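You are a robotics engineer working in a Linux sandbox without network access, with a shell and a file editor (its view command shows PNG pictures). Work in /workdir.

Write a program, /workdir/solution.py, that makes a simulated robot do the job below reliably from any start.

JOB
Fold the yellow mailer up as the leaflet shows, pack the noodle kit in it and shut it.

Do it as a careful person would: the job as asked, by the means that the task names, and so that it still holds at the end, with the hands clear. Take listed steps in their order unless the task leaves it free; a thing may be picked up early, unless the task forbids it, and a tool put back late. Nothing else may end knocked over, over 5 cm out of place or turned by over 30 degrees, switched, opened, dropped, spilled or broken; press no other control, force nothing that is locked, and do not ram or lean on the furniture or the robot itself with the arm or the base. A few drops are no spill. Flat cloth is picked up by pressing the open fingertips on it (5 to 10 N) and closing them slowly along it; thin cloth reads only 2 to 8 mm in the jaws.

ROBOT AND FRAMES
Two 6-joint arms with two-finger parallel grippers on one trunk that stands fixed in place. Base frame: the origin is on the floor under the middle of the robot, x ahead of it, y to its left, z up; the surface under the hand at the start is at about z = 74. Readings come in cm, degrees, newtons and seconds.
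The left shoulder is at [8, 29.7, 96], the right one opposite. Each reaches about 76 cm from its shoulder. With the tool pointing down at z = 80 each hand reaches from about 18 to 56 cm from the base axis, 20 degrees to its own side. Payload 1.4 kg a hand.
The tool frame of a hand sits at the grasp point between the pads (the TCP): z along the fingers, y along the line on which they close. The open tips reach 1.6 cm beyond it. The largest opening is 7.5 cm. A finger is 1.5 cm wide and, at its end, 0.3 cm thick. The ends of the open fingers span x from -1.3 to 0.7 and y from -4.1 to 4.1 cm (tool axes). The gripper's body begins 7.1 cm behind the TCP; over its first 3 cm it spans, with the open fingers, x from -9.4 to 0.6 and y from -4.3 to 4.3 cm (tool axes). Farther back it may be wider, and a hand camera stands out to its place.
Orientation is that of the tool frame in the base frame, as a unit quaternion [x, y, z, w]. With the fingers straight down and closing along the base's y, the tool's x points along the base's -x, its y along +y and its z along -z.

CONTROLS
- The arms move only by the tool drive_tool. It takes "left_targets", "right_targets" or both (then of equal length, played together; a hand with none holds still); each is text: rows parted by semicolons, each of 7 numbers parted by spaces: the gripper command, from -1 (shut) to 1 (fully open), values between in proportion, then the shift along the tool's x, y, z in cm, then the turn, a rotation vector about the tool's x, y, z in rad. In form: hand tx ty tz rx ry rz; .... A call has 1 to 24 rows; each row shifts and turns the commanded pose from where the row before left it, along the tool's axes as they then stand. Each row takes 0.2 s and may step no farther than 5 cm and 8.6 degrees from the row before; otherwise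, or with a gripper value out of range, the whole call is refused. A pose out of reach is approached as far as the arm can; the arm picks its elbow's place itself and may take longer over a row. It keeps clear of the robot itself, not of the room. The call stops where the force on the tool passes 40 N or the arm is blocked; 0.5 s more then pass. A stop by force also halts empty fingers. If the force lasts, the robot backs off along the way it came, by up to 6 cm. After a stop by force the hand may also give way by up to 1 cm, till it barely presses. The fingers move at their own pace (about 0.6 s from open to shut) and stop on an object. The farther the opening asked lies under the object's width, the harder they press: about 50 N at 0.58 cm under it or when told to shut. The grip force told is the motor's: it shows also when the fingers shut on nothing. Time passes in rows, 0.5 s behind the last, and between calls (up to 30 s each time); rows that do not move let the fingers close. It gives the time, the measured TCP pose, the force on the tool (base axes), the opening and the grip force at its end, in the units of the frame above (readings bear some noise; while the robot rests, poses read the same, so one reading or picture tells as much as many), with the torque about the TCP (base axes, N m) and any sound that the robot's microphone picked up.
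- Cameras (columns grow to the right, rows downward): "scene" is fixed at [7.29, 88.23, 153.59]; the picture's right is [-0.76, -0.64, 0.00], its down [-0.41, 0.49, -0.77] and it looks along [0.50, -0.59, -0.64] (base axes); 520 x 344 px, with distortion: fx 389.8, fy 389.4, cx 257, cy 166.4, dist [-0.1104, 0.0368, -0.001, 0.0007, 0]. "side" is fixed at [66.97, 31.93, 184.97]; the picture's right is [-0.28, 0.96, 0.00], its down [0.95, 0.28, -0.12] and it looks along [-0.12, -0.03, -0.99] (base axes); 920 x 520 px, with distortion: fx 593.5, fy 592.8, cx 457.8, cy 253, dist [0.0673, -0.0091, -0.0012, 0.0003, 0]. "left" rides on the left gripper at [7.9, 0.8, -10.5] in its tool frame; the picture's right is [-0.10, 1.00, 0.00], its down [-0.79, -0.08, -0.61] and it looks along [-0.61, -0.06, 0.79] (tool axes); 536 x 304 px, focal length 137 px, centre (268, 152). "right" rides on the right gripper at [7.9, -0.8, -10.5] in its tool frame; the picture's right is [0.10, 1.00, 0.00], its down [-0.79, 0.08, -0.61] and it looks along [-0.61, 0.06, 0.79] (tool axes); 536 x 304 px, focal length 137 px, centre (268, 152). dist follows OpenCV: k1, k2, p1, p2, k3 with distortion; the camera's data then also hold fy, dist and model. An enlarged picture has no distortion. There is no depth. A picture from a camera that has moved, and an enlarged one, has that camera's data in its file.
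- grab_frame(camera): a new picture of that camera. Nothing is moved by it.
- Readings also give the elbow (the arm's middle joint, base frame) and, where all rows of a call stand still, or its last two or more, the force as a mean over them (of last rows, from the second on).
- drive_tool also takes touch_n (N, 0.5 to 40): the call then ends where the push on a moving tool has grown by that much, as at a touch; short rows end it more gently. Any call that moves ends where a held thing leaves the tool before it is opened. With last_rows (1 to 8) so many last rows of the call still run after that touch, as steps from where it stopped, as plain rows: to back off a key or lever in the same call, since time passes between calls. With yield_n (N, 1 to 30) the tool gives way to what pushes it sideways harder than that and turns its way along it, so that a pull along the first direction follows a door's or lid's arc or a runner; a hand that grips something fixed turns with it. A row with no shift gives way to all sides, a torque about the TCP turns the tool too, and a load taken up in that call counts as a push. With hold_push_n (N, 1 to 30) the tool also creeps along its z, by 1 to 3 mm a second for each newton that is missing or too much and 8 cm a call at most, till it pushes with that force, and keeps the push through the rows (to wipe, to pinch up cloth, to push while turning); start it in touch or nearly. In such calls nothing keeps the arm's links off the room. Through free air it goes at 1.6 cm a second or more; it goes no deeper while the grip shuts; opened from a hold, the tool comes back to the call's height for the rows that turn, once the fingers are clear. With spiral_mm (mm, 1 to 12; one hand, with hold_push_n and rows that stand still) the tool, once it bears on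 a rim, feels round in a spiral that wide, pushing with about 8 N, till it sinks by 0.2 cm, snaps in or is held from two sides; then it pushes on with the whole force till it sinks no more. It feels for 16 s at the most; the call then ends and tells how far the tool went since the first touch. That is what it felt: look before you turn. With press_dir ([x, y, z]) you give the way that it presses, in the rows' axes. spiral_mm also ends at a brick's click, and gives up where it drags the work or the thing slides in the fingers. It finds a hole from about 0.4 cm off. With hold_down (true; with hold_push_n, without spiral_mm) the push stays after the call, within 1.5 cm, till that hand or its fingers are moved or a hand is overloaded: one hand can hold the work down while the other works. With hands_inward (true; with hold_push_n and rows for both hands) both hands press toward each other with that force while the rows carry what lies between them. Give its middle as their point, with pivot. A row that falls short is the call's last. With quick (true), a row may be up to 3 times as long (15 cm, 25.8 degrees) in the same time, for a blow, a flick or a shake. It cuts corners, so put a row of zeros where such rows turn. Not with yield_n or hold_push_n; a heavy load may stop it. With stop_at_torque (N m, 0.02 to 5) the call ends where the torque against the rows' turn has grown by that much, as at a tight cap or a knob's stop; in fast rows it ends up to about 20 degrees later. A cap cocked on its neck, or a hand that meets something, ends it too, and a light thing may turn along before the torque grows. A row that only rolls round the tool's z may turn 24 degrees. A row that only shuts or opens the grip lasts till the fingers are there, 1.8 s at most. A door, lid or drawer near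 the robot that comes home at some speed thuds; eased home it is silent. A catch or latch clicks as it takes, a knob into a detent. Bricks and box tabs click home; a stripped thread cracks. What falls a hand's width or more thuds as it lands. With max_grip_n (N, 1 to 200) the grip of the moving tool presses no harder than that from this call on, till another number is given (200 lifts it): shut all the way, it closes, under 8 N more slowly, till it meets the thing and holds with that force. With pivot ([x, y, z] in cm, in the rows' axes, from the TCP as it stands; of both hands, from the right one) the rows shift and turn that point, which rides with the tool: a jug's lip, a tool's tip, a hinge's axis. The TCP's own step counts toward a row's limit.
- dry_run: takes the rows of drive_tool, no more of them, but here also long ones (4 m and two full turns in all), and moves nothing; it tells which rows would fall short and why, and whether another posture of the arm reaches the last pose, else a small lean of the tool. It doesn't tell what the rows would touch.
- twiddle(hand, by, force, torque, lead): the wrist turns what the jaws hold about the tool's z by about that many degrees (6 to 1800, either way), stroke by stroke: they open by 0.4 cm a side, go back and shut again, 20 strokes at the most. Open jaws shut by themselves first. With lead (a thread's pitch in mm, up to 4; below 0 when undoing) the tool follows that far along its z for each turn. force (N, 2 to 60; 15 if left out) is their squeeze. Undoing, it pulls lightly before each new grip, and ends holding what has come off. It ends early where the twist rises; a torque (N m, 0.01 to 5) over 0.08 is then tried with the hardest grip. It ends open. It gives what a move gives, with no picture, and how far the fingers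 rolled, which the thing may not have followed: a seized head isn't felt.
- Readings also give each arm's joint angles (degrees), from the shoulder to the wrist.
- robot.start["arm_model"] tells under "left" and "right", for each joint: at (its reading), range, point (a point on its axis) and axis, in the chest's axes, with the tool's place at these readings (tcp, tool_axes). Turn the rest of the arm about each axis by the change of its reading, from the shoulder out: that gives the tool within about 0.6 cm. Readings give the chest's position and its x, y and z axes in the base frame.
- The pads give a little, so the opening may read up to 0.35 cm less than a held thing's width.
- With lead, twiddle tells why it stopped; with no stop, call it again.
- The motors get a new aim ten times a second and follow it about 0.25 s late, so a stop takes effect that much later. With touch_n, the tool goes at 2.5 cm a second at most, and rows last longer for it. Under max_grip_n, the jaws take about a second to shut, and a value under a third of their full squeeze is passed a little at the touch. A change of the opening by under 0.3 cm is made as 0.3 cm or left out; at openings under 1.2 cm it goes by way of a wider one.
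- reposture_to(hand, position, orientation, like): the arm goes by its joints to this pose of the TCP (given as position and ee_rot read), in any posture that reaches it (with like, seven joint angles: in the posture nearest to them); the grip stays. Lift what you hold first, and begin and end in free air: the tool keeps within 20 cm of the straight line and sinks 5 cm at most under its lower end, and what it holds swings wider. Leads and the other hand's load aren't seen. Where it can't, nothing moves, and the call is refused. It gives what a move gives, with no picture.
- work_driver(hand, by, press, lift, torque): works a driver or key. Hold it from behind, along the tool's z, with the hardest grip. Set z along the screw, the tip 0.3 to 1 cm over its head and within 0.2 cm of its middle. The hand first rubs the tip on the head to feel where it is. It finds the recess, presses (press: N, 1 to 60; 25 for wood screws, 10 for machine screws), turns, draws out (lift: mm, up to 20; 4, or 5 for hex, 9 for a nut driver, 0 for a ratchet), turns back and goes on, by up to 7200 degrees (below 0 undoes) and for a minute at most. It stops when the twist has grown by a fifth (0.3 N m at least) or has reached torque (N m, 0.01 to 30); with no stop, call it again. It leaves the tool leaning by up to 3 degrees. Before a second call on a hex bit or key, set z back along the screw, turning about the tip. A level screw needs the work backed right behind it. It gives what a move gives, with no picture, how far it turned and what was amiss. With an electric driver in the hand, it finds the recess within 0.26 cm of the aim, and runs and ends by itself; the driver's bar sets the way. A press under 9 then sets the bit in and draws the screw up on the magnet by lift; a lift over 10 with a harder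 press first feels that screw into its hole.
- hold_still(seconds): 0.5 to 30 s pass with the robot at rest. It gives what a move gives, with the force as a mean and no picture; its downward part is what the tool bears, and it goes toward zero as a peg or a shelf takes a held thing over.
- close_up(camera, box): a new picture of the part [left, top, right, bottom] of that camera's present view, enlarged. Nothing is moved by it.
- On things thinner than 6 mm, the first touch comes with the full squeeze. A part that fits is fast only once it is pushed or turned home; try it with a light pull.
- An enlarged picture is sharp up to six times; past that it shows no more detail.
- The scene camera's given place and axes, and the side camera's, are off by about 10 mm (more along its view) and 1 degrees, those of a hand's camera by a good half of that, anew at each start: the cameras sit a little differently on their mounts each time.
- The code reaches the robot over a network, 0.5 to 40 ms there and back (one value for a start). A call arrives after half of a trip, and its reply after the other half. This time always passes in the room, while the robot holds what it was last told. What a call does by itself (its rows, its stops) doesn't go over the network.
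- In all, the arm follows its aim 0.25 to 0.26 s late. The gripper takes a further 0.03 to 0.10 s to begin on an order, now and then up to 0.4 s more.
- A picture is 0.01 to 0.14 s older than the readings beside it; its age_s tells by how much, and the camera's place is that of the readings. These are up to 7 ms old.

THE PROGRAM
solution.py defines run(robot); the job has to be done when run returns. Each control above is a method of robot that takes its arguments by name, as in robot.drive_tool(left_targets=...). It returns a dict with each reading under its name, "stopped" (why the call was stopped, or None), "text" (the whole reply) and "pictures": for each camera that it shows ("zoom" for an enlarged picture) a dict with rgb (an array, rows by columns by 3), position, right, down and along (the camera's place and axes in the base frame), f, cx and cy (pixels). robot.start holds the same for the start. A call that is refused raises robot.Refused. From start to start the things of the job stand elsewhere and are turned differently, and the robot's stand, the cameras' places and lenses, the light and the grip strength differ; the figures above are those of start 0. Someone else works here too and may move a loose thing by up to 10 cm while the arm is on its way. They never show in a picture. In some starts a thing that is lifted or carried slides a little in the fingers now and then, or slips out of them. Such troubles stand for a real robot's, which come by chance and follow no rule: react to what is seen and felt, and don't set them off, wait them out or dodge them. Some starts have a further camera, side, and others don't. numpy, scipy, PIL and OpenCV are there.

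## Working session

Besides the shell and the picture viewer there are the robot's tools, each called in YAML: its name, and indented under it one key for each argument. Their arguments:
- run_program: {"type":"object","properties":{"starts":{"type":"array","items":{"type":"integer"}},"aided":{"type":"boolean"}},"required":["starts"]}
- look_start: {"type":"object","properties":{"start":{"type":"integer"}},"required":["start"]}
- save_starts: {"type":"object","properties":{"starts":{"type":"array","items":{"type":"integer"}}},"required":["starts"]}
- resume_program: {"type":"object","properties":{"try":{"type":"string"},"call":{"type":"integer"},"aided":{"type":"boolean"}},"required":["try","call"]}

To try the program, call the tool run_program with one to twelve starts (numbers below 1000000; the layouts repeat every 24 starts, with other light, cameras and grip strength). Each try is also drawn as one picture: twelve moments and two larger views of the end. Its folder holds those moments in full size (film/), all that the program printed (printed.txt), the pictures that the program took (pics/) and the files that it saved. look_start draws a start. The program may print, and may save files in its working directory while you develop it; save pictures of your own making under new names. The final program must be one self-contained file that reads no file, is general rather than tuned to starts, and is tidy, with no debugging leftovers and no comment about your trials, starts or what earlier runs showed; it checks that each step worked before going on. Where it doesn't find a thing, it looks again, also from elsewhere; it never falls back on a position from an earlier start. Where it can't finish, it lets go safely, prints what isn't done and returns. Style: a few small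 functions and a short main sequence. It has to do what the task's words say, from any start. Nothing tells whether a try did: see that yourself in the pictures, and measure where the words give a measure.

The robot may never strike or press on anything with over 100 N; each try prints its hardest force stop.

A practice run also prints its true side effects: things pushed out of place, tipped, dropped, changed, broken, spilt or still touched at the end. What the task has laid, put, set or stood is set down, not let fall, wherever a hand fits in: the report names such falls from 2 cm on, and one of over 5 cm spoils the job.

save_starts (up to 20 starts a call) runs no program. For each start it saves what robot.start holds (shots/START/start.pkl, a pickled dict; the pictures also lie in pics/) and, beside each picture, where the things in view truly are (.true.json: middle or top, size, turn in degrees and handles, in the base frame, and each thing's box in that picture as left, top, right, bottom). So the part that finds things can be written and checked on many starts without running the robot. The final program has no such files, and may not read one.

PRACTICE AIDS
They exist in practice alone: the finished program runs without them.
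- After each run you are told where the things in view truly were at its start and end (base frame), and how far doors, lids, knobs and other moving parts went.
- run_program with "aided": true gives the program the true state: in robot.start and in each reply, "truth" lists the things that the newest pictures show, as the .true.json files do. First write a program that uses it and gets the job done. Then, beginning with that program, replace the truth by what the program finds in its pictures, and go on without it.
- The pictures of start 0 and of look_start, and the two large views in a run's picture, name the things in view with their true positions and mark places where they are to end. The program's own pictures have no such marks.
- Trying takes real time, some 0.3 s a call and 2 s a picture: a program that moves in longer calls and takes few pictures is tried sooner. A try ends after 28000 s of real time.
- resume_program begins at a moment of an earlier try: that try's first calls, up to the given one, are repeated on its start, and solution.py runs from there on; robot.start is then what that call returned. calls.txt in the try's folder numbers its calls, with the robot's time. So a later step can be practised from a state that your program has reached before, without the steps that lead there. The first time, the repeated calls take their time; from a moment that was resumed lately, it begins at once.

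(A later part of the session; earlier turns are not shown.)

```bash
cd /workdir; sed -n 1,300p src/steps.py
```

```text
# ---- Holding and moving ----

FLAT_HOME, HOME, KIT_REST = Frame(41, 1, 2), Frame(42, 0, -90), Frame(67, -25, 185)


def let_go(arms, hands=HANDS):
    """Opens the jaws on whatever they hold and draws back the hands that are down."""
    for hand in hands:
        pose = arms.pose(hand)
        if np.linalg.norm(pose[0][:2] - HOME.place[:2]) < 22 or pose[0][2] < TABLE_Z + 10:
            with suppress(Trouble):
                arms.move(hand, [(*pose, min(WIDEST, arms.width(hand) + 2)), pose, lifted(backed(pose, 7), 3)], step=2)


@contextmanager
def drawing_back(arms, hand):
    """In trouble this hand goes first, while the other still holds the mailer."""
    try:
        yield
    except Trouble:
        let_go(arms, [hand])
        raise


@contextmanager
def holding_down(arms, hand, pose, force, height, aside=(0, 0, 0)):
    """The shut fingertips press on a place meanwhile. They come down and leave a little aside of it."""
    arms.gap[hand] = 0
    arms.travel({hand: (pose[0] + aside + 2 * UP, pose[1])}, height)
    touch = arms.feel_down({hand: lifted(pose, 1)})[hand]
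    note('touch', hand, round(touch[0][2] - pose[0][2], 2))  #dev
    arms.move(hand, [loaded(hand, touch, -force * UP)], step=1)
    with drawing_back(arms, other(hand)):
        yield
    arms.move(hand, [lifted(touch, .5), lifted(touch, 6), (touch[0] + aside + 10 * UP, touch[1])])


def pinch(arms, hand, poses, depth, height, gap):
    """Comes down over an upright panel and shuts the jaws on it at the last of the poses."""
    arms.gap[hand] = gap
    arms.travel({hand: backed(poses[0], depth)}, height)
    arms.move(hand, [*poses, (*poses[-1], 0), poses[-1], poses[-1]], max_grip_n=25)
    if not .04 < arms.width(hand) < .5:
        raise Trouble('the jaws did not get the card')


def release(arms, hand, pose):
    arms.move(hand, [pose, (*lifted(pose, .2), 3), lifted(pose, .2), lifted(pose, 8)], step=2)


@contextmanager
def holding_wall(mailer, hand, lean=0):
    """Pinches the front wall, slides the mailer to where both hands reach all of it, and bears down meanwhile."""
    def grip(f):
        out = SIDE[hand] * f.x
        return f.at(5 * SIDE[hand], -6.6 + 3 * sin(lean), 3), tool_axes(out, 18 * out + lean * f.y)

    arms, start = mailer.arms, mailer.frame
    entry = grip(start)[0] - .6 * start.y, grip(start)[1]
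    pinch(arms, hand, [entry, grip(start)], 6, OVER_LID if start.local(arms.aim(hand)[0])[1] > 0 else 12, 4.6)
    legs = 2 + int(abs(wrap(start.yaw - HOME.yaw)) / 15)
    arms.move(hand, [lifted(grip(start.toward(HOME, share)), .15) for share in np.linspace(0, 1, legs)], step=1.5)
    arms.move(hand, [loaded(hand, grip(HOME), -12 * UP)], step=1)
    mailer.frame = HOME
    with drawing_back(arms, other(hand)):
        yield mailer.look(hands=[other(hand)])
    release(arms, hand, grip(HOME))


def drag_blank(arms, start, goal):
    """Draws the flat blank over the table by a fingertip of each hand."""
    middle, way = start.toward(goal, .5), [start.toward(goal, share) for share in np.linspace(0, 1, 7)]

    def path(hand, height):
        spot = middle.local(middle.place + (0, -10 * SIDE[hand], height))
        return leaning(hand, lambda lean: [(f.at(*spot), tool_axes(turn(UP, f.yaw - middle.yaw) @ toward_shoulder(hand, middle.at(*spot)),
                                                                   lean * toward_shoulder(hand, f.at(*spot)))) for f in way], 10)

    arms.gap.update(left=0, right=0)
    arms.travel({hand: lifted(path(hand, 0)[0], 2) for hand in HANDS}, 8)
    touch = arms.feel_down({hand: lifted(path(hand, 0)[0], 1) for hand in HANDS})
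    note('touch', *[round(touch[h][0][2] - TABLE_Z, 2) for h in HANDS])  #dev
    paths = {hand: path(hand, touch[hand][0][2] - TABLE_Z) for hand in HANDS}
    arms.move_both({hand: [loaded(hand, pose, -7 * UP) for pose in paths[hand]] for hand in HANDS}, step=1.5)
    for _ in range(3):
        short = {hand: (paths[hand][-1][0] - arms.pose(hand)[0]) * (1, 1, 0) for hand in HANDS}
        arms.move_both({hand: [(arms.aim(hand)[0] + short[hand], arms.aim(hand)[1])] for hand in HANDS}, step=1)
    angles(arms, 'dragged', hands=HANDS)  #dev
    arms.move_both({hand: [arms.pose(hand), lifted(arms.pose(hand), 5)] for hand in HANDS}, step=1.5)


def place_blank(mailer):
    """Brings the blank before the robot with its lid to the left, on a track that keeps the lid clear of all else."""
    def track(yaw):
        return Frame(*FLAT_HOME.place[:2] + (np.interp(yaw, (30, 60), (0, 8)), .5 * max(0, -100 - yaw)), yaw)

    for _ in range(12):
        f = mailer.look()
        yaw = wrap(f.yaw)
        off, askew = np.linalg.norm(track(yaw).place - f.place), yaw - FLAT_HOME.yaw
        if off < 2 and abs(askew) < 6:
            return
        goal = track(yaw if off > 8 else yaw - np.clip(askew + 3 * np.sign(askew), -45, 45))
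        note('drag to', goal.place[:2], round(goal.yaw))  #dev
        drag_blank(mailer.arms, f, f.toward(goal, min(1, 20 / max(1, off))))
    raise Trouble('the blank would not slide into place')


# ---- Folding the tray ----

class Crease:
    """A crease on the table and the way that its panel swings."""

    def __init__(self, place, inward):
        self.place, self.inward = place, inward
        self.along = np.cross(UP, inward)
        self.along *= -np.sign(self.along[0])

    def at(self, radius, angle):
        return self.place + radius * (sin(angle) * UP - cos(angle) * self.inward)

    def angle(self, point):
        return np.degrees(np.arctan2((point - self.place)[2], (self.place - point) @ self.inward))

    def axes(self, lean, tilt=15):
        """A tool whose jaws close across the crease and that leans outward and a little toward the robot."""
        return tool_axes(self.along, -lean * self.inward) @ turn((0, 1, 0), -tilt)


WALL, BASE, LID = 6.2, 13.2, 24.7
PRIES = cycle([(45, 3, 2.5), (60, 8, 2.8), (75, 5, 2.2)])


def pry(arms, hand, crease, width):
    """Takes the flat blank up about a crease: the fingertips push against its edge and carry it up.
    Where they lose the edge, they try with another twist, lean and push."""
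    for twist, lean, push in islice(PRIES, 4):
        axes = tool_axes(crease.along * cos(twist) + crease.inward * sin(twist), 9 * crease.along + lean * crease.inward)
        arms.gap[hand] = 0
        arms.travel({hand: (crease.at(width + 1.8, 0) + 2 * UP, axes)}, 4)
        table = arms.feel_down({hand: (crease.at(width + 1.8, 0) + UP, axes)})[hand][0][2] - TABLE_Z
        edge = lambda angle, inside: (crease.at(width, angle) + inside * crease.inward + table * UP, axes)
        arms.move(hand, [edge(-1.2, -1.8), edge(-1.2, push)], step=.7)
        arms.move(hand, [edge(angle, push) for angle in (*np.arange(-.6, 3.1, .6), *range(5, 45, 3))])
        angles(arms, 'pried %d %d %.1f table %.2f' % (twist, lean, push, table), hands=[hand])  #dev
        kept = arms.lag(hand) @ crease.inward > .6
        if kept:
            arms.wait(5)
        arms.move(hand, [edge(40, -2), edge(25, -5)], step=2)
        if kept:
            return
    raise Trouble('the edge of the blank could not be lifted')


def get_under(arms, hand, crease, width):
    """Puts the fingertips under a panel that has been pried up and stays a little raised."""
    outside, under = ((crease.at(radius, 0) + 1.2 * UP, crease.axes(63)) for radius in (width + 3, width - 1.5))
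    arms.gap[hand] = 0
    arms.travel({hand: outside}, 5)
    arms.move(hand, [under], step=2)
    angles(arms, 'under', hands=[hand])  #dev


def sweep(arms, hand, crease, stations):
    """Pushes a panel up from below by stations of (radius, angle, lean)."""
    arms.push(hand, [(crease.at(radius, angle), crease.axes(lean)) for radius, angle, lean in stations], step=1.5)
    angles(arms, 'swept', hands=[hand])  #dev


def overfold(arms, hand, crease, lean):
    """Presses a wall far in and keeps it there till the crease has set."""
    for angle in range(136, 161, 2):
        arms.move(hand, [(crease.at(4.3, angle), crease.axes(lean))])
        if crease.angle(arms.pose(hand)[0]) > 141:
            break
    arms.wait(25)
    angles(arms, 'over %d tip %d' % (angle, crease.angle(arms.pose(hand)[0])), hands=[hand])  #dev
    arms.move(hand, [(crease.at(4.3, angle), crease.axes(min(55, 170 - angle))) for angle in range(130, 69, -20)]
              + [(crease.at(14, 35), crease.axes(45))], step=1.5)


def bracing_base(mailer, height, aside):
    f = mailer.frame
    return holding_down(mailer.arms, 'left', (f.at(0, 1.5), tool_axes(-f.x, -42 * f.x - 9 * f.y)), 16, height, -aside * f.y)


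def front_crease(f):
    return Crease(f.at(3.5, -6.6), f.y)


def raise_ends(mailer):
    """Bends the back and the front crease so far that both ends of the blank stay off the table."""
    place_blank(mailer)
    arms, f = mailer.arms, mailer.frame
    with holding_down(arms, 'left', (f.at(3, 9.7), tool_axes(-f.x, 42 * f.y)), 18, 10):
        pry(arms, 'right', Crease(f.at(3, 6.6), f.y), BASE + WALL)
        get_under(arms, 'right', front_crease(f), WALL - 1.5)
    with bracing_base(mailer, 10, 0):
        sweep(arms, 'right', front_crease(f), [(4.3, 30, 62), (4.3, 60, 60)])
        arms.move('right', [(front_crease(f).at(10, 20), front_crease(f).axes(60))])


def fold_back_wall(mailer):
    arms, f = mailer.arms, mailer.frame
    crease = Crease(f.at(0, 6.6), -f.y)
    with holding_down(arms, 'right', (f.at(0, -5), tool_axes(-f.x, -45 * f.y)), 18, 10):
        get_under(arms, 'left', crease, LID)
        sweep(arms, 'left', crease, [(22, 5, 64), (22, 15, 66), (22, 25, 68), (21, 38, 70), (18, 50, 72), (13, 65, 72), (11, 85, 68),
                                     (8, 100, 62), (4.6, 105, 58), (4.3, 120, 50)])
        overfold(arms, 'left', crease, 25)


def fold_front_wall(mailer):
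    arms, crease = mailer.arms, front_crease(mailer.frame)
    with bracing_base(mailer, OVER_LID, 4):
        get_under(arms, 'right', crease, WALL)
        sweep(arms, 'right', crease, [(4.3, 42, 62), (4.3, 85, 55), (4.3, 115, 42)])
        overfold(arms, 'right', crease, 36)


# An ear is swept by rows of (radius, angle, height, lean, roll); a back ear is pushed low, lest its wall tip forward.
EAR_SWEEP = {'front': [(11, -22, 3.6, 44, 76), (7.5, -35, 2.4, 44, 76), (5, -42, 2.4, 44, 76), (4.2, -20, 2.4, 44, 76),
                       (4.2, 10, 2.4, 44, 76), (4.2, 40, 2.4, 44, 76), (4.2, 70, 2.4, 44, 76)],
             'back': [(10, -24, 3.6, 58, 0), (7.5, -38, 1.6, 58, 0), (5.6, -45, 1.5, 58, 0), (5, -20, 1.5, 58, 0),
                      (4.8, 10, 1.6, 58, 0), (4.5, 40, 2.3, 55, 0), (4.3, 60, 2.6, 48, 20), (4.2, 80, 2.6, 44, 55)]}
EAR_OVERFOLD = [(4.2, 100, 2.4, 44, 74), (4.2, 120, 2.3, 40, 74), (4.2, 150, 1.9, 36, 74)]
EAR_RETREAT = [(4.2, 120, 2.1, 40, 74), (4.5, 100, 2.4, 44, 74), (5, 70, 2.4, 44, 74), (7, 40, 2.4, 44, 74), (11, 30, 4, 44, 74)]


def fold_ear(arms, hand, f, wall):
    out, end = SIDE[hand] * f.x, 1 if wall == 'back' else -1

    def at(radius, angle, height, lean, roll):
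        return (f.at(SIDE[hand] * (10.3 + radius * cos(angle)), end * (6.9 - radius * sin(angle)), height),
                tool_axes(-out * sin(roll) - f.y * cos(roll), lean * out - (5 + 2 * end + 12 * cos(roll)) * f.y))

    arms.gap[hand] = 0
    arms.travel({hand: at(*EAR_SWEEP[wall][0])}, 9)
    arms.push(hand, [at(*row) for row in EAR_SWEEP[wall] + EAR_OVERFOLD], step=1.5)
    arms.wait(10)
    angles(arms, 'ear', hands=[hand])  #dev
    arms.move(hand, [at(*row) for row in EAR_RETREAT], step=2)


def fold_ears(mailer, hand):
    with holding_wall(mailer, other(hand), -3) as f:
        for wall in ('front', 'back'):
            fold_ear(mailer.arms, hand, f, wall)


def wing_grip(f, hand, wing, forward=0.):
    """The jaws on a wing of the upright lid that is folded by so many degrees."""
    out = SIDE[hand] * f.x
    pose = f.at(13.3 * SIDE[hand], 6.6 - forward, 13.5), tool_axes(out, 46 * out)
    return swung(pose, f.at(9.76 * SIDE[hand], 6.6 - forward), -SIDE[hand] * UP, wing)


def stand_lid(mailer, hand):
    """Takes the lid by a wing, stands the back wall upright on its ears and bends the wing back out of the side's way."""
    arms, f = mailer.arms, mailer.frame
    behind = 14.5 * cos(mailer.folds['back'])
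    pinch(arms, hand, [wing_grip(f, hand, 0, -behind), wing_grip(f, hand, 0)], 5, 17, WIDEST)
    angles(arms, 'wing held', hands=[hand])  #dev
    arms.move(hand, [wing_grip(f, hand, wing, .3) for wing in (0, -9, -18, -18, -18, -18)])
    angles(arms, 'wing back', hands=[hand])  #dev
    loose = wing_grip(f, hand, -5)
    arms.move(hand, [loose, (*loose, 4), backed(loose, 6)])
    angles(arms, 'stood', hands=[hand])  #dev


# The inner wall is rolled over by rows of (its angle from upright, the upper fingertip's radius, lean).
ROLL = [(20, 2.6, 60), (40, 2.8, 58), (60, 3.1, 55), (90, 3.5, 48), (120, 3.9, 36), (142, 4.1, 16), (158, 4.2, -9)]


def roll_over(arms, hand, root):
    """The upper fingertip rolls the inner wall over while the lower one backs the outer wall. Gives the pose of the jaws, shut on both."""
    def fork(angle, radius, lean):
        inside = .4 * sin(angle / 2) + radius * sin(angle)
        gap = (inside + np.interp(angle, (20, 90), (.9, 0)) + 4 * max(0, -sin(lean))) / cos(lean)
        upper = root.place + inside * root.inward + (6.4 + radius * cos(angle)) * UP
        return upper - gap / 2 * (sin(lean) * UP + cos(lean) * root.inward), root.axes(lean), gap

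    for row in ROLL:
        arms.push(hand, [fork(*row)], step=1, max_grip_n=30)
        if VERBOSE: angles(arms, str(row), hands=[hand], cam=hand)  #dev
    for _ in range(3):
        arms.move(hand, [(*fork(180, 3.9, lean)[:2], 0) for lean in (-9, -9, -9, -6, -3, 0, 2, 2)], step=1)
        angles(arms, 'shut', hands=[hand], cam=hand)  #dev
        if .45 < arms.width(hand) < .75:
            return arms.pose(hand)
    raise Trouble('an inner wall would not roll over')


def seat_tabs(arms, hand, pose, clicked):
    """Eases the grip on both walls of a side and strokes the inner one down, rocking a little, till its tabs click home."""
    for grip in (12, 7):
        arms.move(hand, [pose] * 5, max_grip_n=grip)
    for depth, rock in (.3, 0), (.6, 0), (.8, 0), (1, -2.5), (1.1, 2.5), (1.2, -4), (1.3, 4), (1.5, 0):
```

```bash
cd /workdir; sed -n 300,600p src/steps.py; cat src/dev.py; cat tools/logs.sh
```

```text
    for depth, rock in (.3, 0), (.6, 0), (.8, 0), (1, -2.5), (1.1, 2.5), (1.2, -4), (1.3, 4), (1.5, 0):
        if clicked():
            break
        arms.move(hand, [swung(lifted(pose, -depth), pose[0], pose[1][:, 0], rock)])
        angles(arms, 'down %.1f' % depth, hands=[hand], cam=hand)  #dev
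    release(arms, hand, arms.pose(hand))


def side_crease(f, hand):
    return Crease(f.at(10.6 * SIDE[hand], -2), -SIDE[hand] * f.x)


def raise_side(mailer, hand):
    """One hand tips the mailer up by its front wall, so that the other gets under a side and swings it up."""
    arms, holder = mailer.arms, other(hand)
    with holding_wall(mailer, holder) as f:
        root, bearing = side_crease(f, hand), arms.aim(holder)
        arms.move(holder, [lifted(arms.pose(holder), 4)], step=1.5)
        get_under(arms, hand, root, 12.6)
        arms.move(holder, [bearing], step=1.5)
        sweep(arms, hand, root, [(11.3, 20, 66), (11, 40, 68), (10, 60, 68), (8, 75, 65), (5, 80, 62)])
        arms.move(hand, [(root.at(15, 30), root.axes(62))])


def roll_side(mailer, hand):
    """Swings a side up and rolls its inner wall over the ears into the slots."""
    arms, clicks = mailer.arms, mailer.arms.clicks
    with holding_wall(mailer, other(hand)) as f:
        stand_lid(mailer, hand)
        root = side_crease(f, hand)
        arms.gap[hand] = 0
        arms.travel({hand: (root.at(15, 10), root.axes(63))}, 13)
        sweep(arms, hand, root, [(9.5, 15, 63), (9.5, 38, 68), (5, 38, 66), (5, 60, 65), (5.2, 80, 62)])
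        seat_tabs(arms, hand, roll_over(arms, hand, root), lambda: arms.clicks > clicks)


# ---- The kit ----

def kit_grip(kit, tilt):
    """The jaws close across the kit; the tool leans toward the kit's own x."""
    return kit.at(0, 0, 1.3), tool_axes(kit.x, tilt * kit.x)


def plan_kit_grip(kit, goal):
    """The kit, named from its better end, and the tool's tilt with which the right hand takes it to a goal; or None."""
    ends = sorted((Frame(*kit.place[:2], kit.yaw + half) for half in (0, 180)), key=lambda end: -end.x @ goal.x)
    for end, tilt in product(ends, (25, 35, 40)):
        way = [kit_grip(end.toward(goal, share), tilt) for share in np.linspace(0, 1, 5)]
        if min(slack('right', pose) for pose in way + [lifted(way[0], 7), lifted(way[-1], 7)]) > 6:
            return end, tilt
    return None


def draw_kit(arms, kit):
    """Draws a kit that is out of the jaws' reach nearer, by a fingertip on the far side of its nearer end."""
    toward = toward_shoulder('right', kit.place)
    spot = kit.at(4.5 * np.sign(kit.x @ toward), -1.8 * kit.y @ toward, KIT_HEIGHT)
    pose = leaning('right', lambda lean: [(spot + height * UP, tool_axes(np.cross(UP, toward), lean * toward)) for height in (0, 3)], 40)[0]
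    arms.gap['right'] = 0
    arms.travel({'right': lifted(pose, 2)}, 8)
    tip, axes = arms.feel_down({'right': lifted(pose, 1)})['right']
    arms.move('right', [loaded('right', (tip + way * toward, axes), -7 * UP) for way in np.arange(0, 10.1, .5)])
    angles(arms, 'drawn', hands=['right'])  #dev
    arms.move('right', [arms.pose('right'), lifted(arms.pose('right'), 8)])


def holds_kit(arms):
    return KIT_HEIGHT - .5 < arms.width('right') < KIT_WIDTH + .6


def grip_kit(arms, spot, goal):
    """Finds the kit and takes it in the right hand. Gives its frame and the tool's tilt."""
    for _ in range(5):
        kit = find_kit(arms, spot)
        spot, plan = kit.place, plan_kit_grip(kit, goal)
        if plan is None:
            draw_kit(arms, kit)
            spot = spot + 10 * toward_shoulder('right', spot)
            continue
        grip = kit_grip(*plan)
        arms.gap['right'] = WIDEST
        arms.travel({'right': lifted(grip, 6)}, 10)
        arms.move('right', [grip, grip, (*grip, 0), grip, grip], step=2, max_grip_n=12)
        angles(arms, 'kit gripped', hands=['right'])  #dev
        if holds_kit(arms):
            return plan
        arms.move('right', [(*grip, WIDEST), grip, lifted(grip, 8)])
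    raise Trouble('the noodle kit could not be gripped')


def carry_kit(arms, kit, tilt, goal, height):
    arms.move('right', [lifted(kit_grip(kit.toward(goal, share), tilt), height) for share in np.linspace(0, 1, 5)], step=2)
    if not holds_kit(arms):
        raise Trouble('the noodle kit slipped out')


def set_kit_aside(arms):
    """Clears the table for the blank. The kit is carried just above the table."""
    kit, tilt = grip_kit(arms, vec(50, -15, TABLE_Z), KIT_REST)
    carry_kit(arms, kit, tilt, KIT_REST, .9)
    rest = kit_grip(KIT_REST, tilt)
    arms.move('right', [rest, rest, (*rest, WIDEST), rest, lifted(rest, 7)], step=2)


def kit_is_aside(arms):
    return np.linalg.norm(find_kit(arms, KIT_REST.place).place - KIT_REST.place) < 5


def seen_hold(arms, hold):
    """The tool's pose in the frame of the held kit, which may have slid in the jaws."""
    guess = combined(arms.pose('right'), relative((np.zeros(3), np.eye(3)), hold))
    kit = match_kit([take_view(arms, 'right')], guess, (1, 0, 1, 8, 0))
    if not holds_kit(arms):
        raise Trouble('the noodle kit slipped out')
    return relative(arms.pose('right'), kit or guess)


def pack_kit(mailer):
    def in_tray(f, height):
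        return combined((f.at(-.4, -.3, height), turn(f.x, 8) @ f.axes), hold)

    arms, f = mailer.arms, mailer.frame
    beside = Frame(*f.at(23, -1)[:2], f.yaw)
    kit, tilt = grip_kit(arms, KIT_REST.place, beside)
    carry_kit(arms, kit, tilt, beside, .9 if np.linalg.norm(kit.place - f.place) > 20 else 8)
    f = mailer.look(hands=['left'])
    arms.move('right', [lifted(kit_grip(beside, tilt), 8)], step=2)
    hold = seen_hold(arms, relative(kit_grip(kit, tilt), (kit.place, kit.axes)))
    arms.move('right', [in_tray(f, 8.3)], step=2)
    hold = seen_hold(arms, hold)
    arms.move('right', [in_tray(f, 8.3), in_tray(f, 1.5)], step=2)
    angles(arms, 'kit over', hands=['right']);true_kit(arms)  #dev
    arms.move('right', [in_tray(f, .3), (*in_tray(f, .4), WIDEST), in_tray(f, .4), in_tray(f, 11)], step=1.5)
    angles(arms, 'kit in', hands=['right']);true_kit(arms)  #dev


def kit_is_packed(mailer):
    arms, f = mailer.arms, mailer.look()
    arms.travel({'right': (f.at(0, -1.5, 13), tool_axes(f.x, 4 * f.x - 10 * f.y))}, OVER_LID)
    kit = match_kit([take_view(arms, 'right')], (f.at(0, -.5), f.axes), (1, 1.5, 1, 8, 6))
    stand_by(arms)
    return kit is not None and (np.abs(f.local(kit[0])) < (2.5, 4.5, 1.6)).all()


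# ---- The lid ----

def crease_wings(mailer):
    """Both hands pinch a wing and twist it forward."""
    def grip(hand, wing):
        return wing_grip(f, hand, wing)

    arms, f = mailer.arms, mailer.frame
    arms.gap.update(left=6, right=6)
    arms.travel({hand: lifted(backed(grip(hand, 0), 3), 3) for hand in HANDS}, 19)
    arms.move_both({hand: [grip(hand, 0), (*grip(hand, 0), 0), grip(hand, 0)] for hand in HANDS}, max_grip_n=25)
    angles(arms, 'wings pinched', hands=HANDS)  #dev
    arms.move_both({hand: [lifted(grip(hand, wing), -.3) for wing in range(10, 101, 10)] for hand in HANDS})
    arms.wait(3)
    angles(arms, 'wings in', hands=HANDS)  #dev
    arms.move_both({hand: [grip(hand, 85), grip(hand, 70), grip(hand, 55), (*grip(hand, 55), 4), backed(grip(hand, 55), 6)] for hand in HANDS})


def press_wing(mailer, hand):
    """Folds a wing nearly flat against the lid, so that it springs back to about a right angle."""
    def jaws(x, behind, gap):
        return f.at(x * SIDE[hand], 6.6 + behind - gap / 2, 13.4), tool_axes(SIDE[hand] * f.x, 52 * SIDE[hand] * f.x), gap

    arms = mailer.arms
    with holding_wall(mailer, other(hand)) as f:
        arms.gap[hand] = 5
        arms.travel({hand: jaws(17.5, 1.5, 5)}, 16)
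        arms.move(hand, [jaws(*row) for row in [(13.5, 1.5, 5), (11.5, 1.2, 5), (10, .8, 4.7), (8.5, .5, 4), (6.5, .3, 3.2), (6.5, .1, 2)]], step=1)
        arms.wait(8)
        angles(arms, 'pressed', hands=[hand], cam=hand)  #dev
        arms.move(hand, [jaws(6.5, .8, 4), jaws(16.5, .8, 4)], step=2)


def crease_tuck(mailer):
    def grip(tuck, lid, sink=0.):
        pose = swung((f.at(1, 6.6, 20.9), tool_axes(f.x, 28 * f.x)), f.at(0, 6.6, 19.25), f.x, tuck)
        return swung(lifted(pose, -sink), f.at(0, 6.6, 6.3), f.x, lid)

    arms, f = mailer.arms, mailer.frame
    pinch(arms, 'right', [grip(0, 0)], 5.5, OVER_LID, 6)
    angles(arms, 'tuck pinched', hands=['right'])  #dev
    arms.move('right', [grip(tuck, -tuck / 4.4, 1.2) for tuck in range(20, 111, 10)])
    arms.wait(10)
    angles(arms, 'tuck over', hands=['right'])  #dev
    arms.move('right', [grip(80, -5, .7), grip(60, 15, .7), grip(60, 5), (*grip(60, 5), 4), backed(grip(60, 5), 6)])


# The lid is brought down by rows of (its angle, the tuck flap's, the front fingertip's way down the flap, lean).
SHUTTING = [(20, 110, 3.5, 0), (40, 116, 3.5, 0), (55, 120, 3.5, 8), (66, 120, 3.5, 14), (73, 115, 3, 15)]


def astride(f, lid, tuck, down, lean, spare=0.):
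    """The jaws over the lid's front crease, with one fingertip on the tuck flap and the other on the lid."""
    way = lambda angle: cos(angle) * UP - sin(angle) * f.y
    front = f.at(1.5, 6.6, 6.8) + 12.95 * way(lid) + down * way(lid + tuck)
    gap = min(WIDEST, down * sin(tuck) / cos(lid - lean) + spare)
    return front + gap / 2 * way(lean - 90), turn(f.x, lean) @ tool_axes(f.x, 35 * f.x), gap


def shut_lid(mailer):
    """Leads the tuck flap in behind the front wall, then presses the lid home with the rear fingertip."""
    arms, f = mailer.arms, mailer.frame
    lid, tuck = min(50, mailer.folds.get('lid', 0)), mailer.folds['tuck']
    first = astride(f, lid, tuck, 3.5, 0, 1.5)
    arms.gap['right'] = first[2]
    arms.travel({'right': lifted(first, 2)}, OVER_LID)
    for row in [(lid, max(tuck, 100), 3.5, 0, .7)] + [row for row in SHUTTING if row[0] > lid]:
        arms.push('right', [astride(f, *row)], step=1, max_grip_n=15)
        angles(arms, str(row), hands=['right'], cam='scene')  #dev
    for height in np.arange(8.8, 5.6, -.3):
        arms.move('right', [(f.at(1.5, -4.4, height), tool_axes(f.x, 35 * f.x), WIDEST)], step=1)
        angles(arms, 'press %.1f' % height, hands=['right'], cam='scene')  #dev
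        if height < 7.2 and arms.force('right')[2] > 10:
            break
    arms.wait(20)
    arms.move('right', [lifted(arms.aim('right'), 8)], step=1.5)


# ---- The job ----

def attempt(arms, what, step, done, tries=5):
    """Does a step until it is seen to have worked."""
    for _ in range(tries):
        try:
            step()
        except Trouble as trouble:
            note('  trouble in', what, trouble)  #dev
            let_go(arms)
        if done():
            return
    raise Trouble(what)


def fold(mailer, step, wanted, others=()):
    """Works on creases until each stands at its wanted angle at least. Others give meanwhile and come to about their angle."""
    def done():
        mailer.look({**{name: least + 12 for name, least in wanted.items()}, **dict(others)})
        return all(mailer.folds[name] > least for name, least in wanted.items())

    attempt(mailer.arms, 'not folded: ' + ', '.join(wanted), step, done)


def lock_side(mailer, hand):
    def done():
        mailer.look({f'{hand} side': 90, f'{hand} rim': 88, f'{hand} liner': 92, 'back': 88})
        return mailer.arms.clicks > clicks

    clicks = mailer.arms.clicks
    attempt(mailer.arms, f'the {hand} side is not locked', partial(roll_side, mailer, hand), done)


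def fold_tray(mailer):
    fold(mailer, partial(raise_ends, mailer), {'back': 4, 'front': 12})
    fold(mailer, partial(fold_back_wall, mailer), {'back': 72}, {'lid': 0, 'left back ear': -10, 'right back ear': -10})
    fold(mailer, partial(fold_front_wall, mailer), {'front': 68})
    for hand in HANDS[::-1]:
        fold(mailer, partial(fold_ears, mailer, hand), {f'{hand} front ear': 72, f'{hand} back ear': 72}, {'back': 80})
    for hand in HANDS:
        fold(mailer, partial(raise_side, mailer, hand), {f'{hand} side': 22}, {'back': 80})
    for hand in HANDS:
        lock_side(mailer, hand)


def fold_lid(mailer):
    fold(mailer, partial(crease_wings, mailer), {'left wing': 38, 'right wing': 38})
    for hand in HANDS[::-1]:
        fold(mailer, partial(press_wing, mailer, hand), {f'{hand} wing': 77})
    fold(mailer, partial(crease_tuck, mailer), {'tuck': 45})
    fold(mailer, partial(shut_lid, mailer), {'lid': 80, 'tuck': 78})


def run(robot):
    arms = Arms(robot)
    try:
        mailer = Mailer(arms, calibrate(arms))
        mailer = resumed(mailer)  #dev
        attempt(arms, 'the noodle kit is in the way', partial(set_kit_aside, arms), partial(kit_is_aside, arms))
        fold_tray(mailer)
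        attempt(arms, 'the noodle kit is not packed', partial(pack_kit, mailer), partial(kit_is_packed, mailer))
        fold_lid(mailer)
        print('The noodle kit is packed and the mailer is shut.')
    except Trouble as trouble:
        note('TROUBLE', trouble)  #dev
        let_go(arms)
        print(f'The job is not finished; {trouble}.')


np.set_printoptions(precision=2,suppress=True,linewidth=200)
import pickle
_LOG=open('log.txt','w')
def note(*a):
    _LOG.write(' '.join(('%.2f'%x if isinstance(x,float) else str(x)) for x in a)+'\n');_LOG.flush()
VERBOSE=False;TRUTH={};NCALL=[0];QUIET=False
NAMES={'front wall':'front','back wall':'back','tuck flap':'tuck','lid wing':'wing','outer wall':'side','wall top':'rim','inner wall':'liner'}
def myname(n):
    n=n.replace('yellow mailer ','')
    for a,b in NAMES.items(): n=n.replace(a,b)
    return n
def ab(n): return ''.join(w[0].upper() for w in n.split()[:-1])+n.split()[-1][:2]
_call=Arms.call
def _dcall(self,control,**k):
    r=_call(self,control,**k);NCALL[0]+=1
    for t in r.get('truth',[]) or []: TRUTH[myname(t['name'])]=dict(t,at=NCALL[0])
    extra=[l for l in r['text'].split('\n') if not l.startswith(('stops so','stopped in','time','left_','right_','chest','left joints','right joints'))]
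    if control in('grab_frame','close_up') and 'heard' in r['text']: note('  !heard in picture',r['text'])
    if control not in('grab_frame','close_up') and (extra or r['stopped']): note('  !#%d'%NCALL[0],r['stopped'] or '',*extra)
    for h in HANDS:
        if control=='drive_tool' and h+'_targets' in k:
            q=np.array(r[h+'_joint angles']);mine=np.degrees(joints(h,self.reading(h)))
            if abs(q[3]-mine[2])>6 or q[3]<30 or VERBOSE=='q': note('  !posture #%d'%NCALL[0],h,q,mine.round())
    return r
QOFF=0
Arms.call=_dcall
def true_frame():
    m=TRUTH['yellow mailer'];return Frame(m['centre'][0],m['centre'][1],m['yaw'])
LAST={};SIDECAM=[True]
def angles(arms,tag='',cam='side',hands=(),full=False):
    if QUIET or 'truth' not in arms.robot.start: return note(f'#{NCALL[0]} {tag}',*['%s w%.2f'%(h[0],arms.width(h)) for h in hands])
    if cam=='side' and SIDECAM[0]:
        try: r=arms.call('grab_frame',camera=cam)
        except Trouble: SIDECAM[0]=False
    if cam!='side' or not SIDECAM[0]: r=arms.call('grab_frame',camera='scene' if cam=='side' else cam)
    m=TRUTH['yellow mailer']
    now={ab(myname(t['name'])):t['now'] for t in r['truth'] if 'now' in t}
    M=(*m['centre'][:2],m['yaw'],m['tilt']);txt=''
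    if 'M' not in LAST or np.abs(np.subtract(M,LAST['M'])).max()>.25 or full: txt='M(%.1f %.1f %d %d) '%M;LAST['M']=M
    for k in sorted(now):
        if abs(now[k]-LAST.get(k,0))>1.5 or (full and abs(now[k])>1.5): txt+=f'{k}={now[k]:.0f} ';LAST[k]=now[k]
    note(f'#{NCALL[0]} {tag}:',txt,*[state(arms,h) for h in hands])
    return true_frame()
def state(arms,h):
    f=true_frame();p=arms.pose(h)[0];s=lambda v,n=1:'('+' '.join('%.*f'%(n,x) for x in v)+')'
    return '| %s%s lag%s F%s'%(h[0],s(f.local(p)),s(arms.lag(h)@f.axes),s(f.axes.T@arms.force(h),0))+(' w%.2f'%arms.width(h) if arms.width(h)>.01 else '')
def compare(arms,v,folds,share):
    est=dict(zip(folds,v[3:]))
    if 'yellow mailer' not in TRUTH: return note(f'#{NCALL[0]} LOOK %.2f (%.1f %.1f %.0f)'%(share,*v[:3]),*['%s=%.0f'%(ab(n),a) for n,a in est.items()])
    f=true_frame();m=TRUTH['yellow mailer'];old=lambda t:'?' if t['at']<NCALL[0]-3 else ''
    note(f'#{NCALL[0]} LOOK %.2f (%.1f %.1f %.0f) err(%.1f %.1f %.1f)%s'%(share,*v[:3],*(v[:2]-f.place[:2]),wrap(v[2]-f.yaw),old(m)),
         *['%s=%.0f/%.0f%s'%(ab(n),est.get(n,0),t['now'],old(t)) for n,t in sorted(TRUTH.items()) if 'now' in t and (abs(est.get(n,0)-t['now'])>4 or abs(t['now']-LAST.get('L'+n,0))>3)])
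    for n,t in TRUTH.items():
        if 'now' in t: LAST['L'+n]=t['now']
CHEAT=False
def keep(m,views,expected):
    if 'yellow mailer' in TRUTH:
        f=true_frame();pickle.dump(dict(views=[(v.name,v.picture,v.reading) for v in views],errors=m.arms.errors,frame=(*m.frame.place[:2],m.frame.yaw),folds=m.folds,expected=expected,
            true=(*f.place[:2],f.yaw),now={n:(t['now'],NCALL[0]-t['at']) for n,t in TRUTH.items() if 'now' in t}),open(f'look{NCALL[0]}.pkl','wb'))
def compare_kit(pose,v,score,area):
    k=TRUTH.get('noodle kit');c=pose[0]+1.9*pose[1][:,2];yaw=np.degrees(np.arctan2(pose[1][1,0],pose[1][0,0]))
    note(f'#{NCALL[0]} KIT',c.round(1),round(yaw),'fit',v.round(1),'score %d/%d'%(score,area),*(['err',(c-k['centre']).round(1),round(wrap(2*(yaw-k['yaw']))/2),'tilt',k.get('tilt')] if k else []))
_move=Arms.move_both
def _dmove(self,paths,*a,**k):
    for h,p in paths.items():
        s=[slack(h,x) if x[0][2]<TABLE_Z+25 else 99 for x in p];i=int(np.argmin(s))
        if s[i]<1: note('  !slack #%d'%NCALL[0],h,'%d/%d'%(i,len(p)),round(s[i]),np.degrees(joints(h,p[i])).round(),p[i][0].round())
    return _move(self,paths,*a,**k)
Arms.move_both=_dmove
def sync(arms):
    for h in HANDS: arms.command_afresh(h)
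def peek(arms,cam,point,half=24):
    p=arms.call('grab_frame',camera=cam)['pictures'][cam];d=point-vec(*p['position'])
    u=p['cx']+p['f']*(d@p['right'])/(d@p['along']);v=p['cy']+p['f']*(d@p['down'])/(d@p['along'])
    return arms.call('close_up',camera=cam,box=[int(u-half*1.5),int(v-half),int(u+half*1.5),int(v+half)])
def true_kit(arms,cam='right'):
    if 'truth' not in arms.robot.start: return
    _=arms.call('grab_frame',camera=cam);m=TRUTH['noodle kit'];k=Frame(m['centre'][0],m['centre'][1],m['yaw'])
    note('kit',m['centre'],m['yaw'],m.get('tilt'),'seen' if m['at']==NCALL[0] else 'STALE','local',true_frame().local(k.place),wrap(2*(k.yaw-true_frame().yaw))/2);return k
def checkpoint(mailer,tag):
    """Saves what a resumed run needs."""
    a=mailer.arms;note(f'== {tag} @{NCALL[0]} t={a.reply["time"]:.0f}')
    pickle.dump((a.errors,a.command,a.gap,(*mailer.frame.place[:2],mailer.frame.yaw),mailer.folds),open(f'cp{NCALL[0]}.pkl','wb'))
def restore(robot,table):
    import base64
    after,b64=table[min(table,key=lambda t:abs(t-robot.start['time']))]
    errors,command,gap,f,folds=pickle.loads(base64.b64decode(b64))
    arms=Arms(robot);arms.errors,arms.command,arms.gap=errors,command,gap;m=Mailer(arms,Frame(*f));m.folds=folds;return m,after
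TAGS=['calibrated','aside','raise','back','front','right ears','left ears','left up','right up','left side','right side','pack','wings','right wing','left wing','tuck','shut']
ST={'i':0,'from':0,'depth':0};_attempt,_calibrate,_run=attempt,calibrate,run
class Enough(Exception): pass
def calibrate(arms):
    if not RESUME: return _calibrate(arms)
    m,after=restore(arms.robot,RESUME);arms.errors,arms.command,arms.gap=m.arms.errors,m.arms.command,m.arms.gap
    ST['folds']=m.folds;ST['from']=TAGS.index({'place':'aside'}.get(after,after));return m.frame
def resumed(m):
    m.folds=ST.get('folds',{});ST['m']=m
    if not RESUME: checkpoint(m,'calibrated')
    if 'experiment' in globals(): experiment(m);raise Enough
    return m
def attempt(arms,what,step,done,tries=5):
    if ST['depth']: return _attempt(arms,what,step,done,tries)
    ST['i']+=1
    if ST['i']<=ST['from']: return
    ST['depth']=1;_attempt(arms,what,step,done,TRIES or tries);ST['depth']=0
    checkpoint(ST['m'],TAGS[ST['i']])
    if TAGS[ST['i']]==UNTIL: raise Enough
def run(robot):
    try: _run(robot)
    except Enough: pass
    except Exception:
        import traceback;note(traceback.format_exc())
#!/bin/bash
# usage: logs.sh run [grep pattern]
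cd /workdir; for D in runs/$1_*; do echo "### $D"; grep -E "${2:-.}" $D/log.txt | cut -c1-${W:-200}; grep -v '^$' $D/printed.txt | tail -3; done
```

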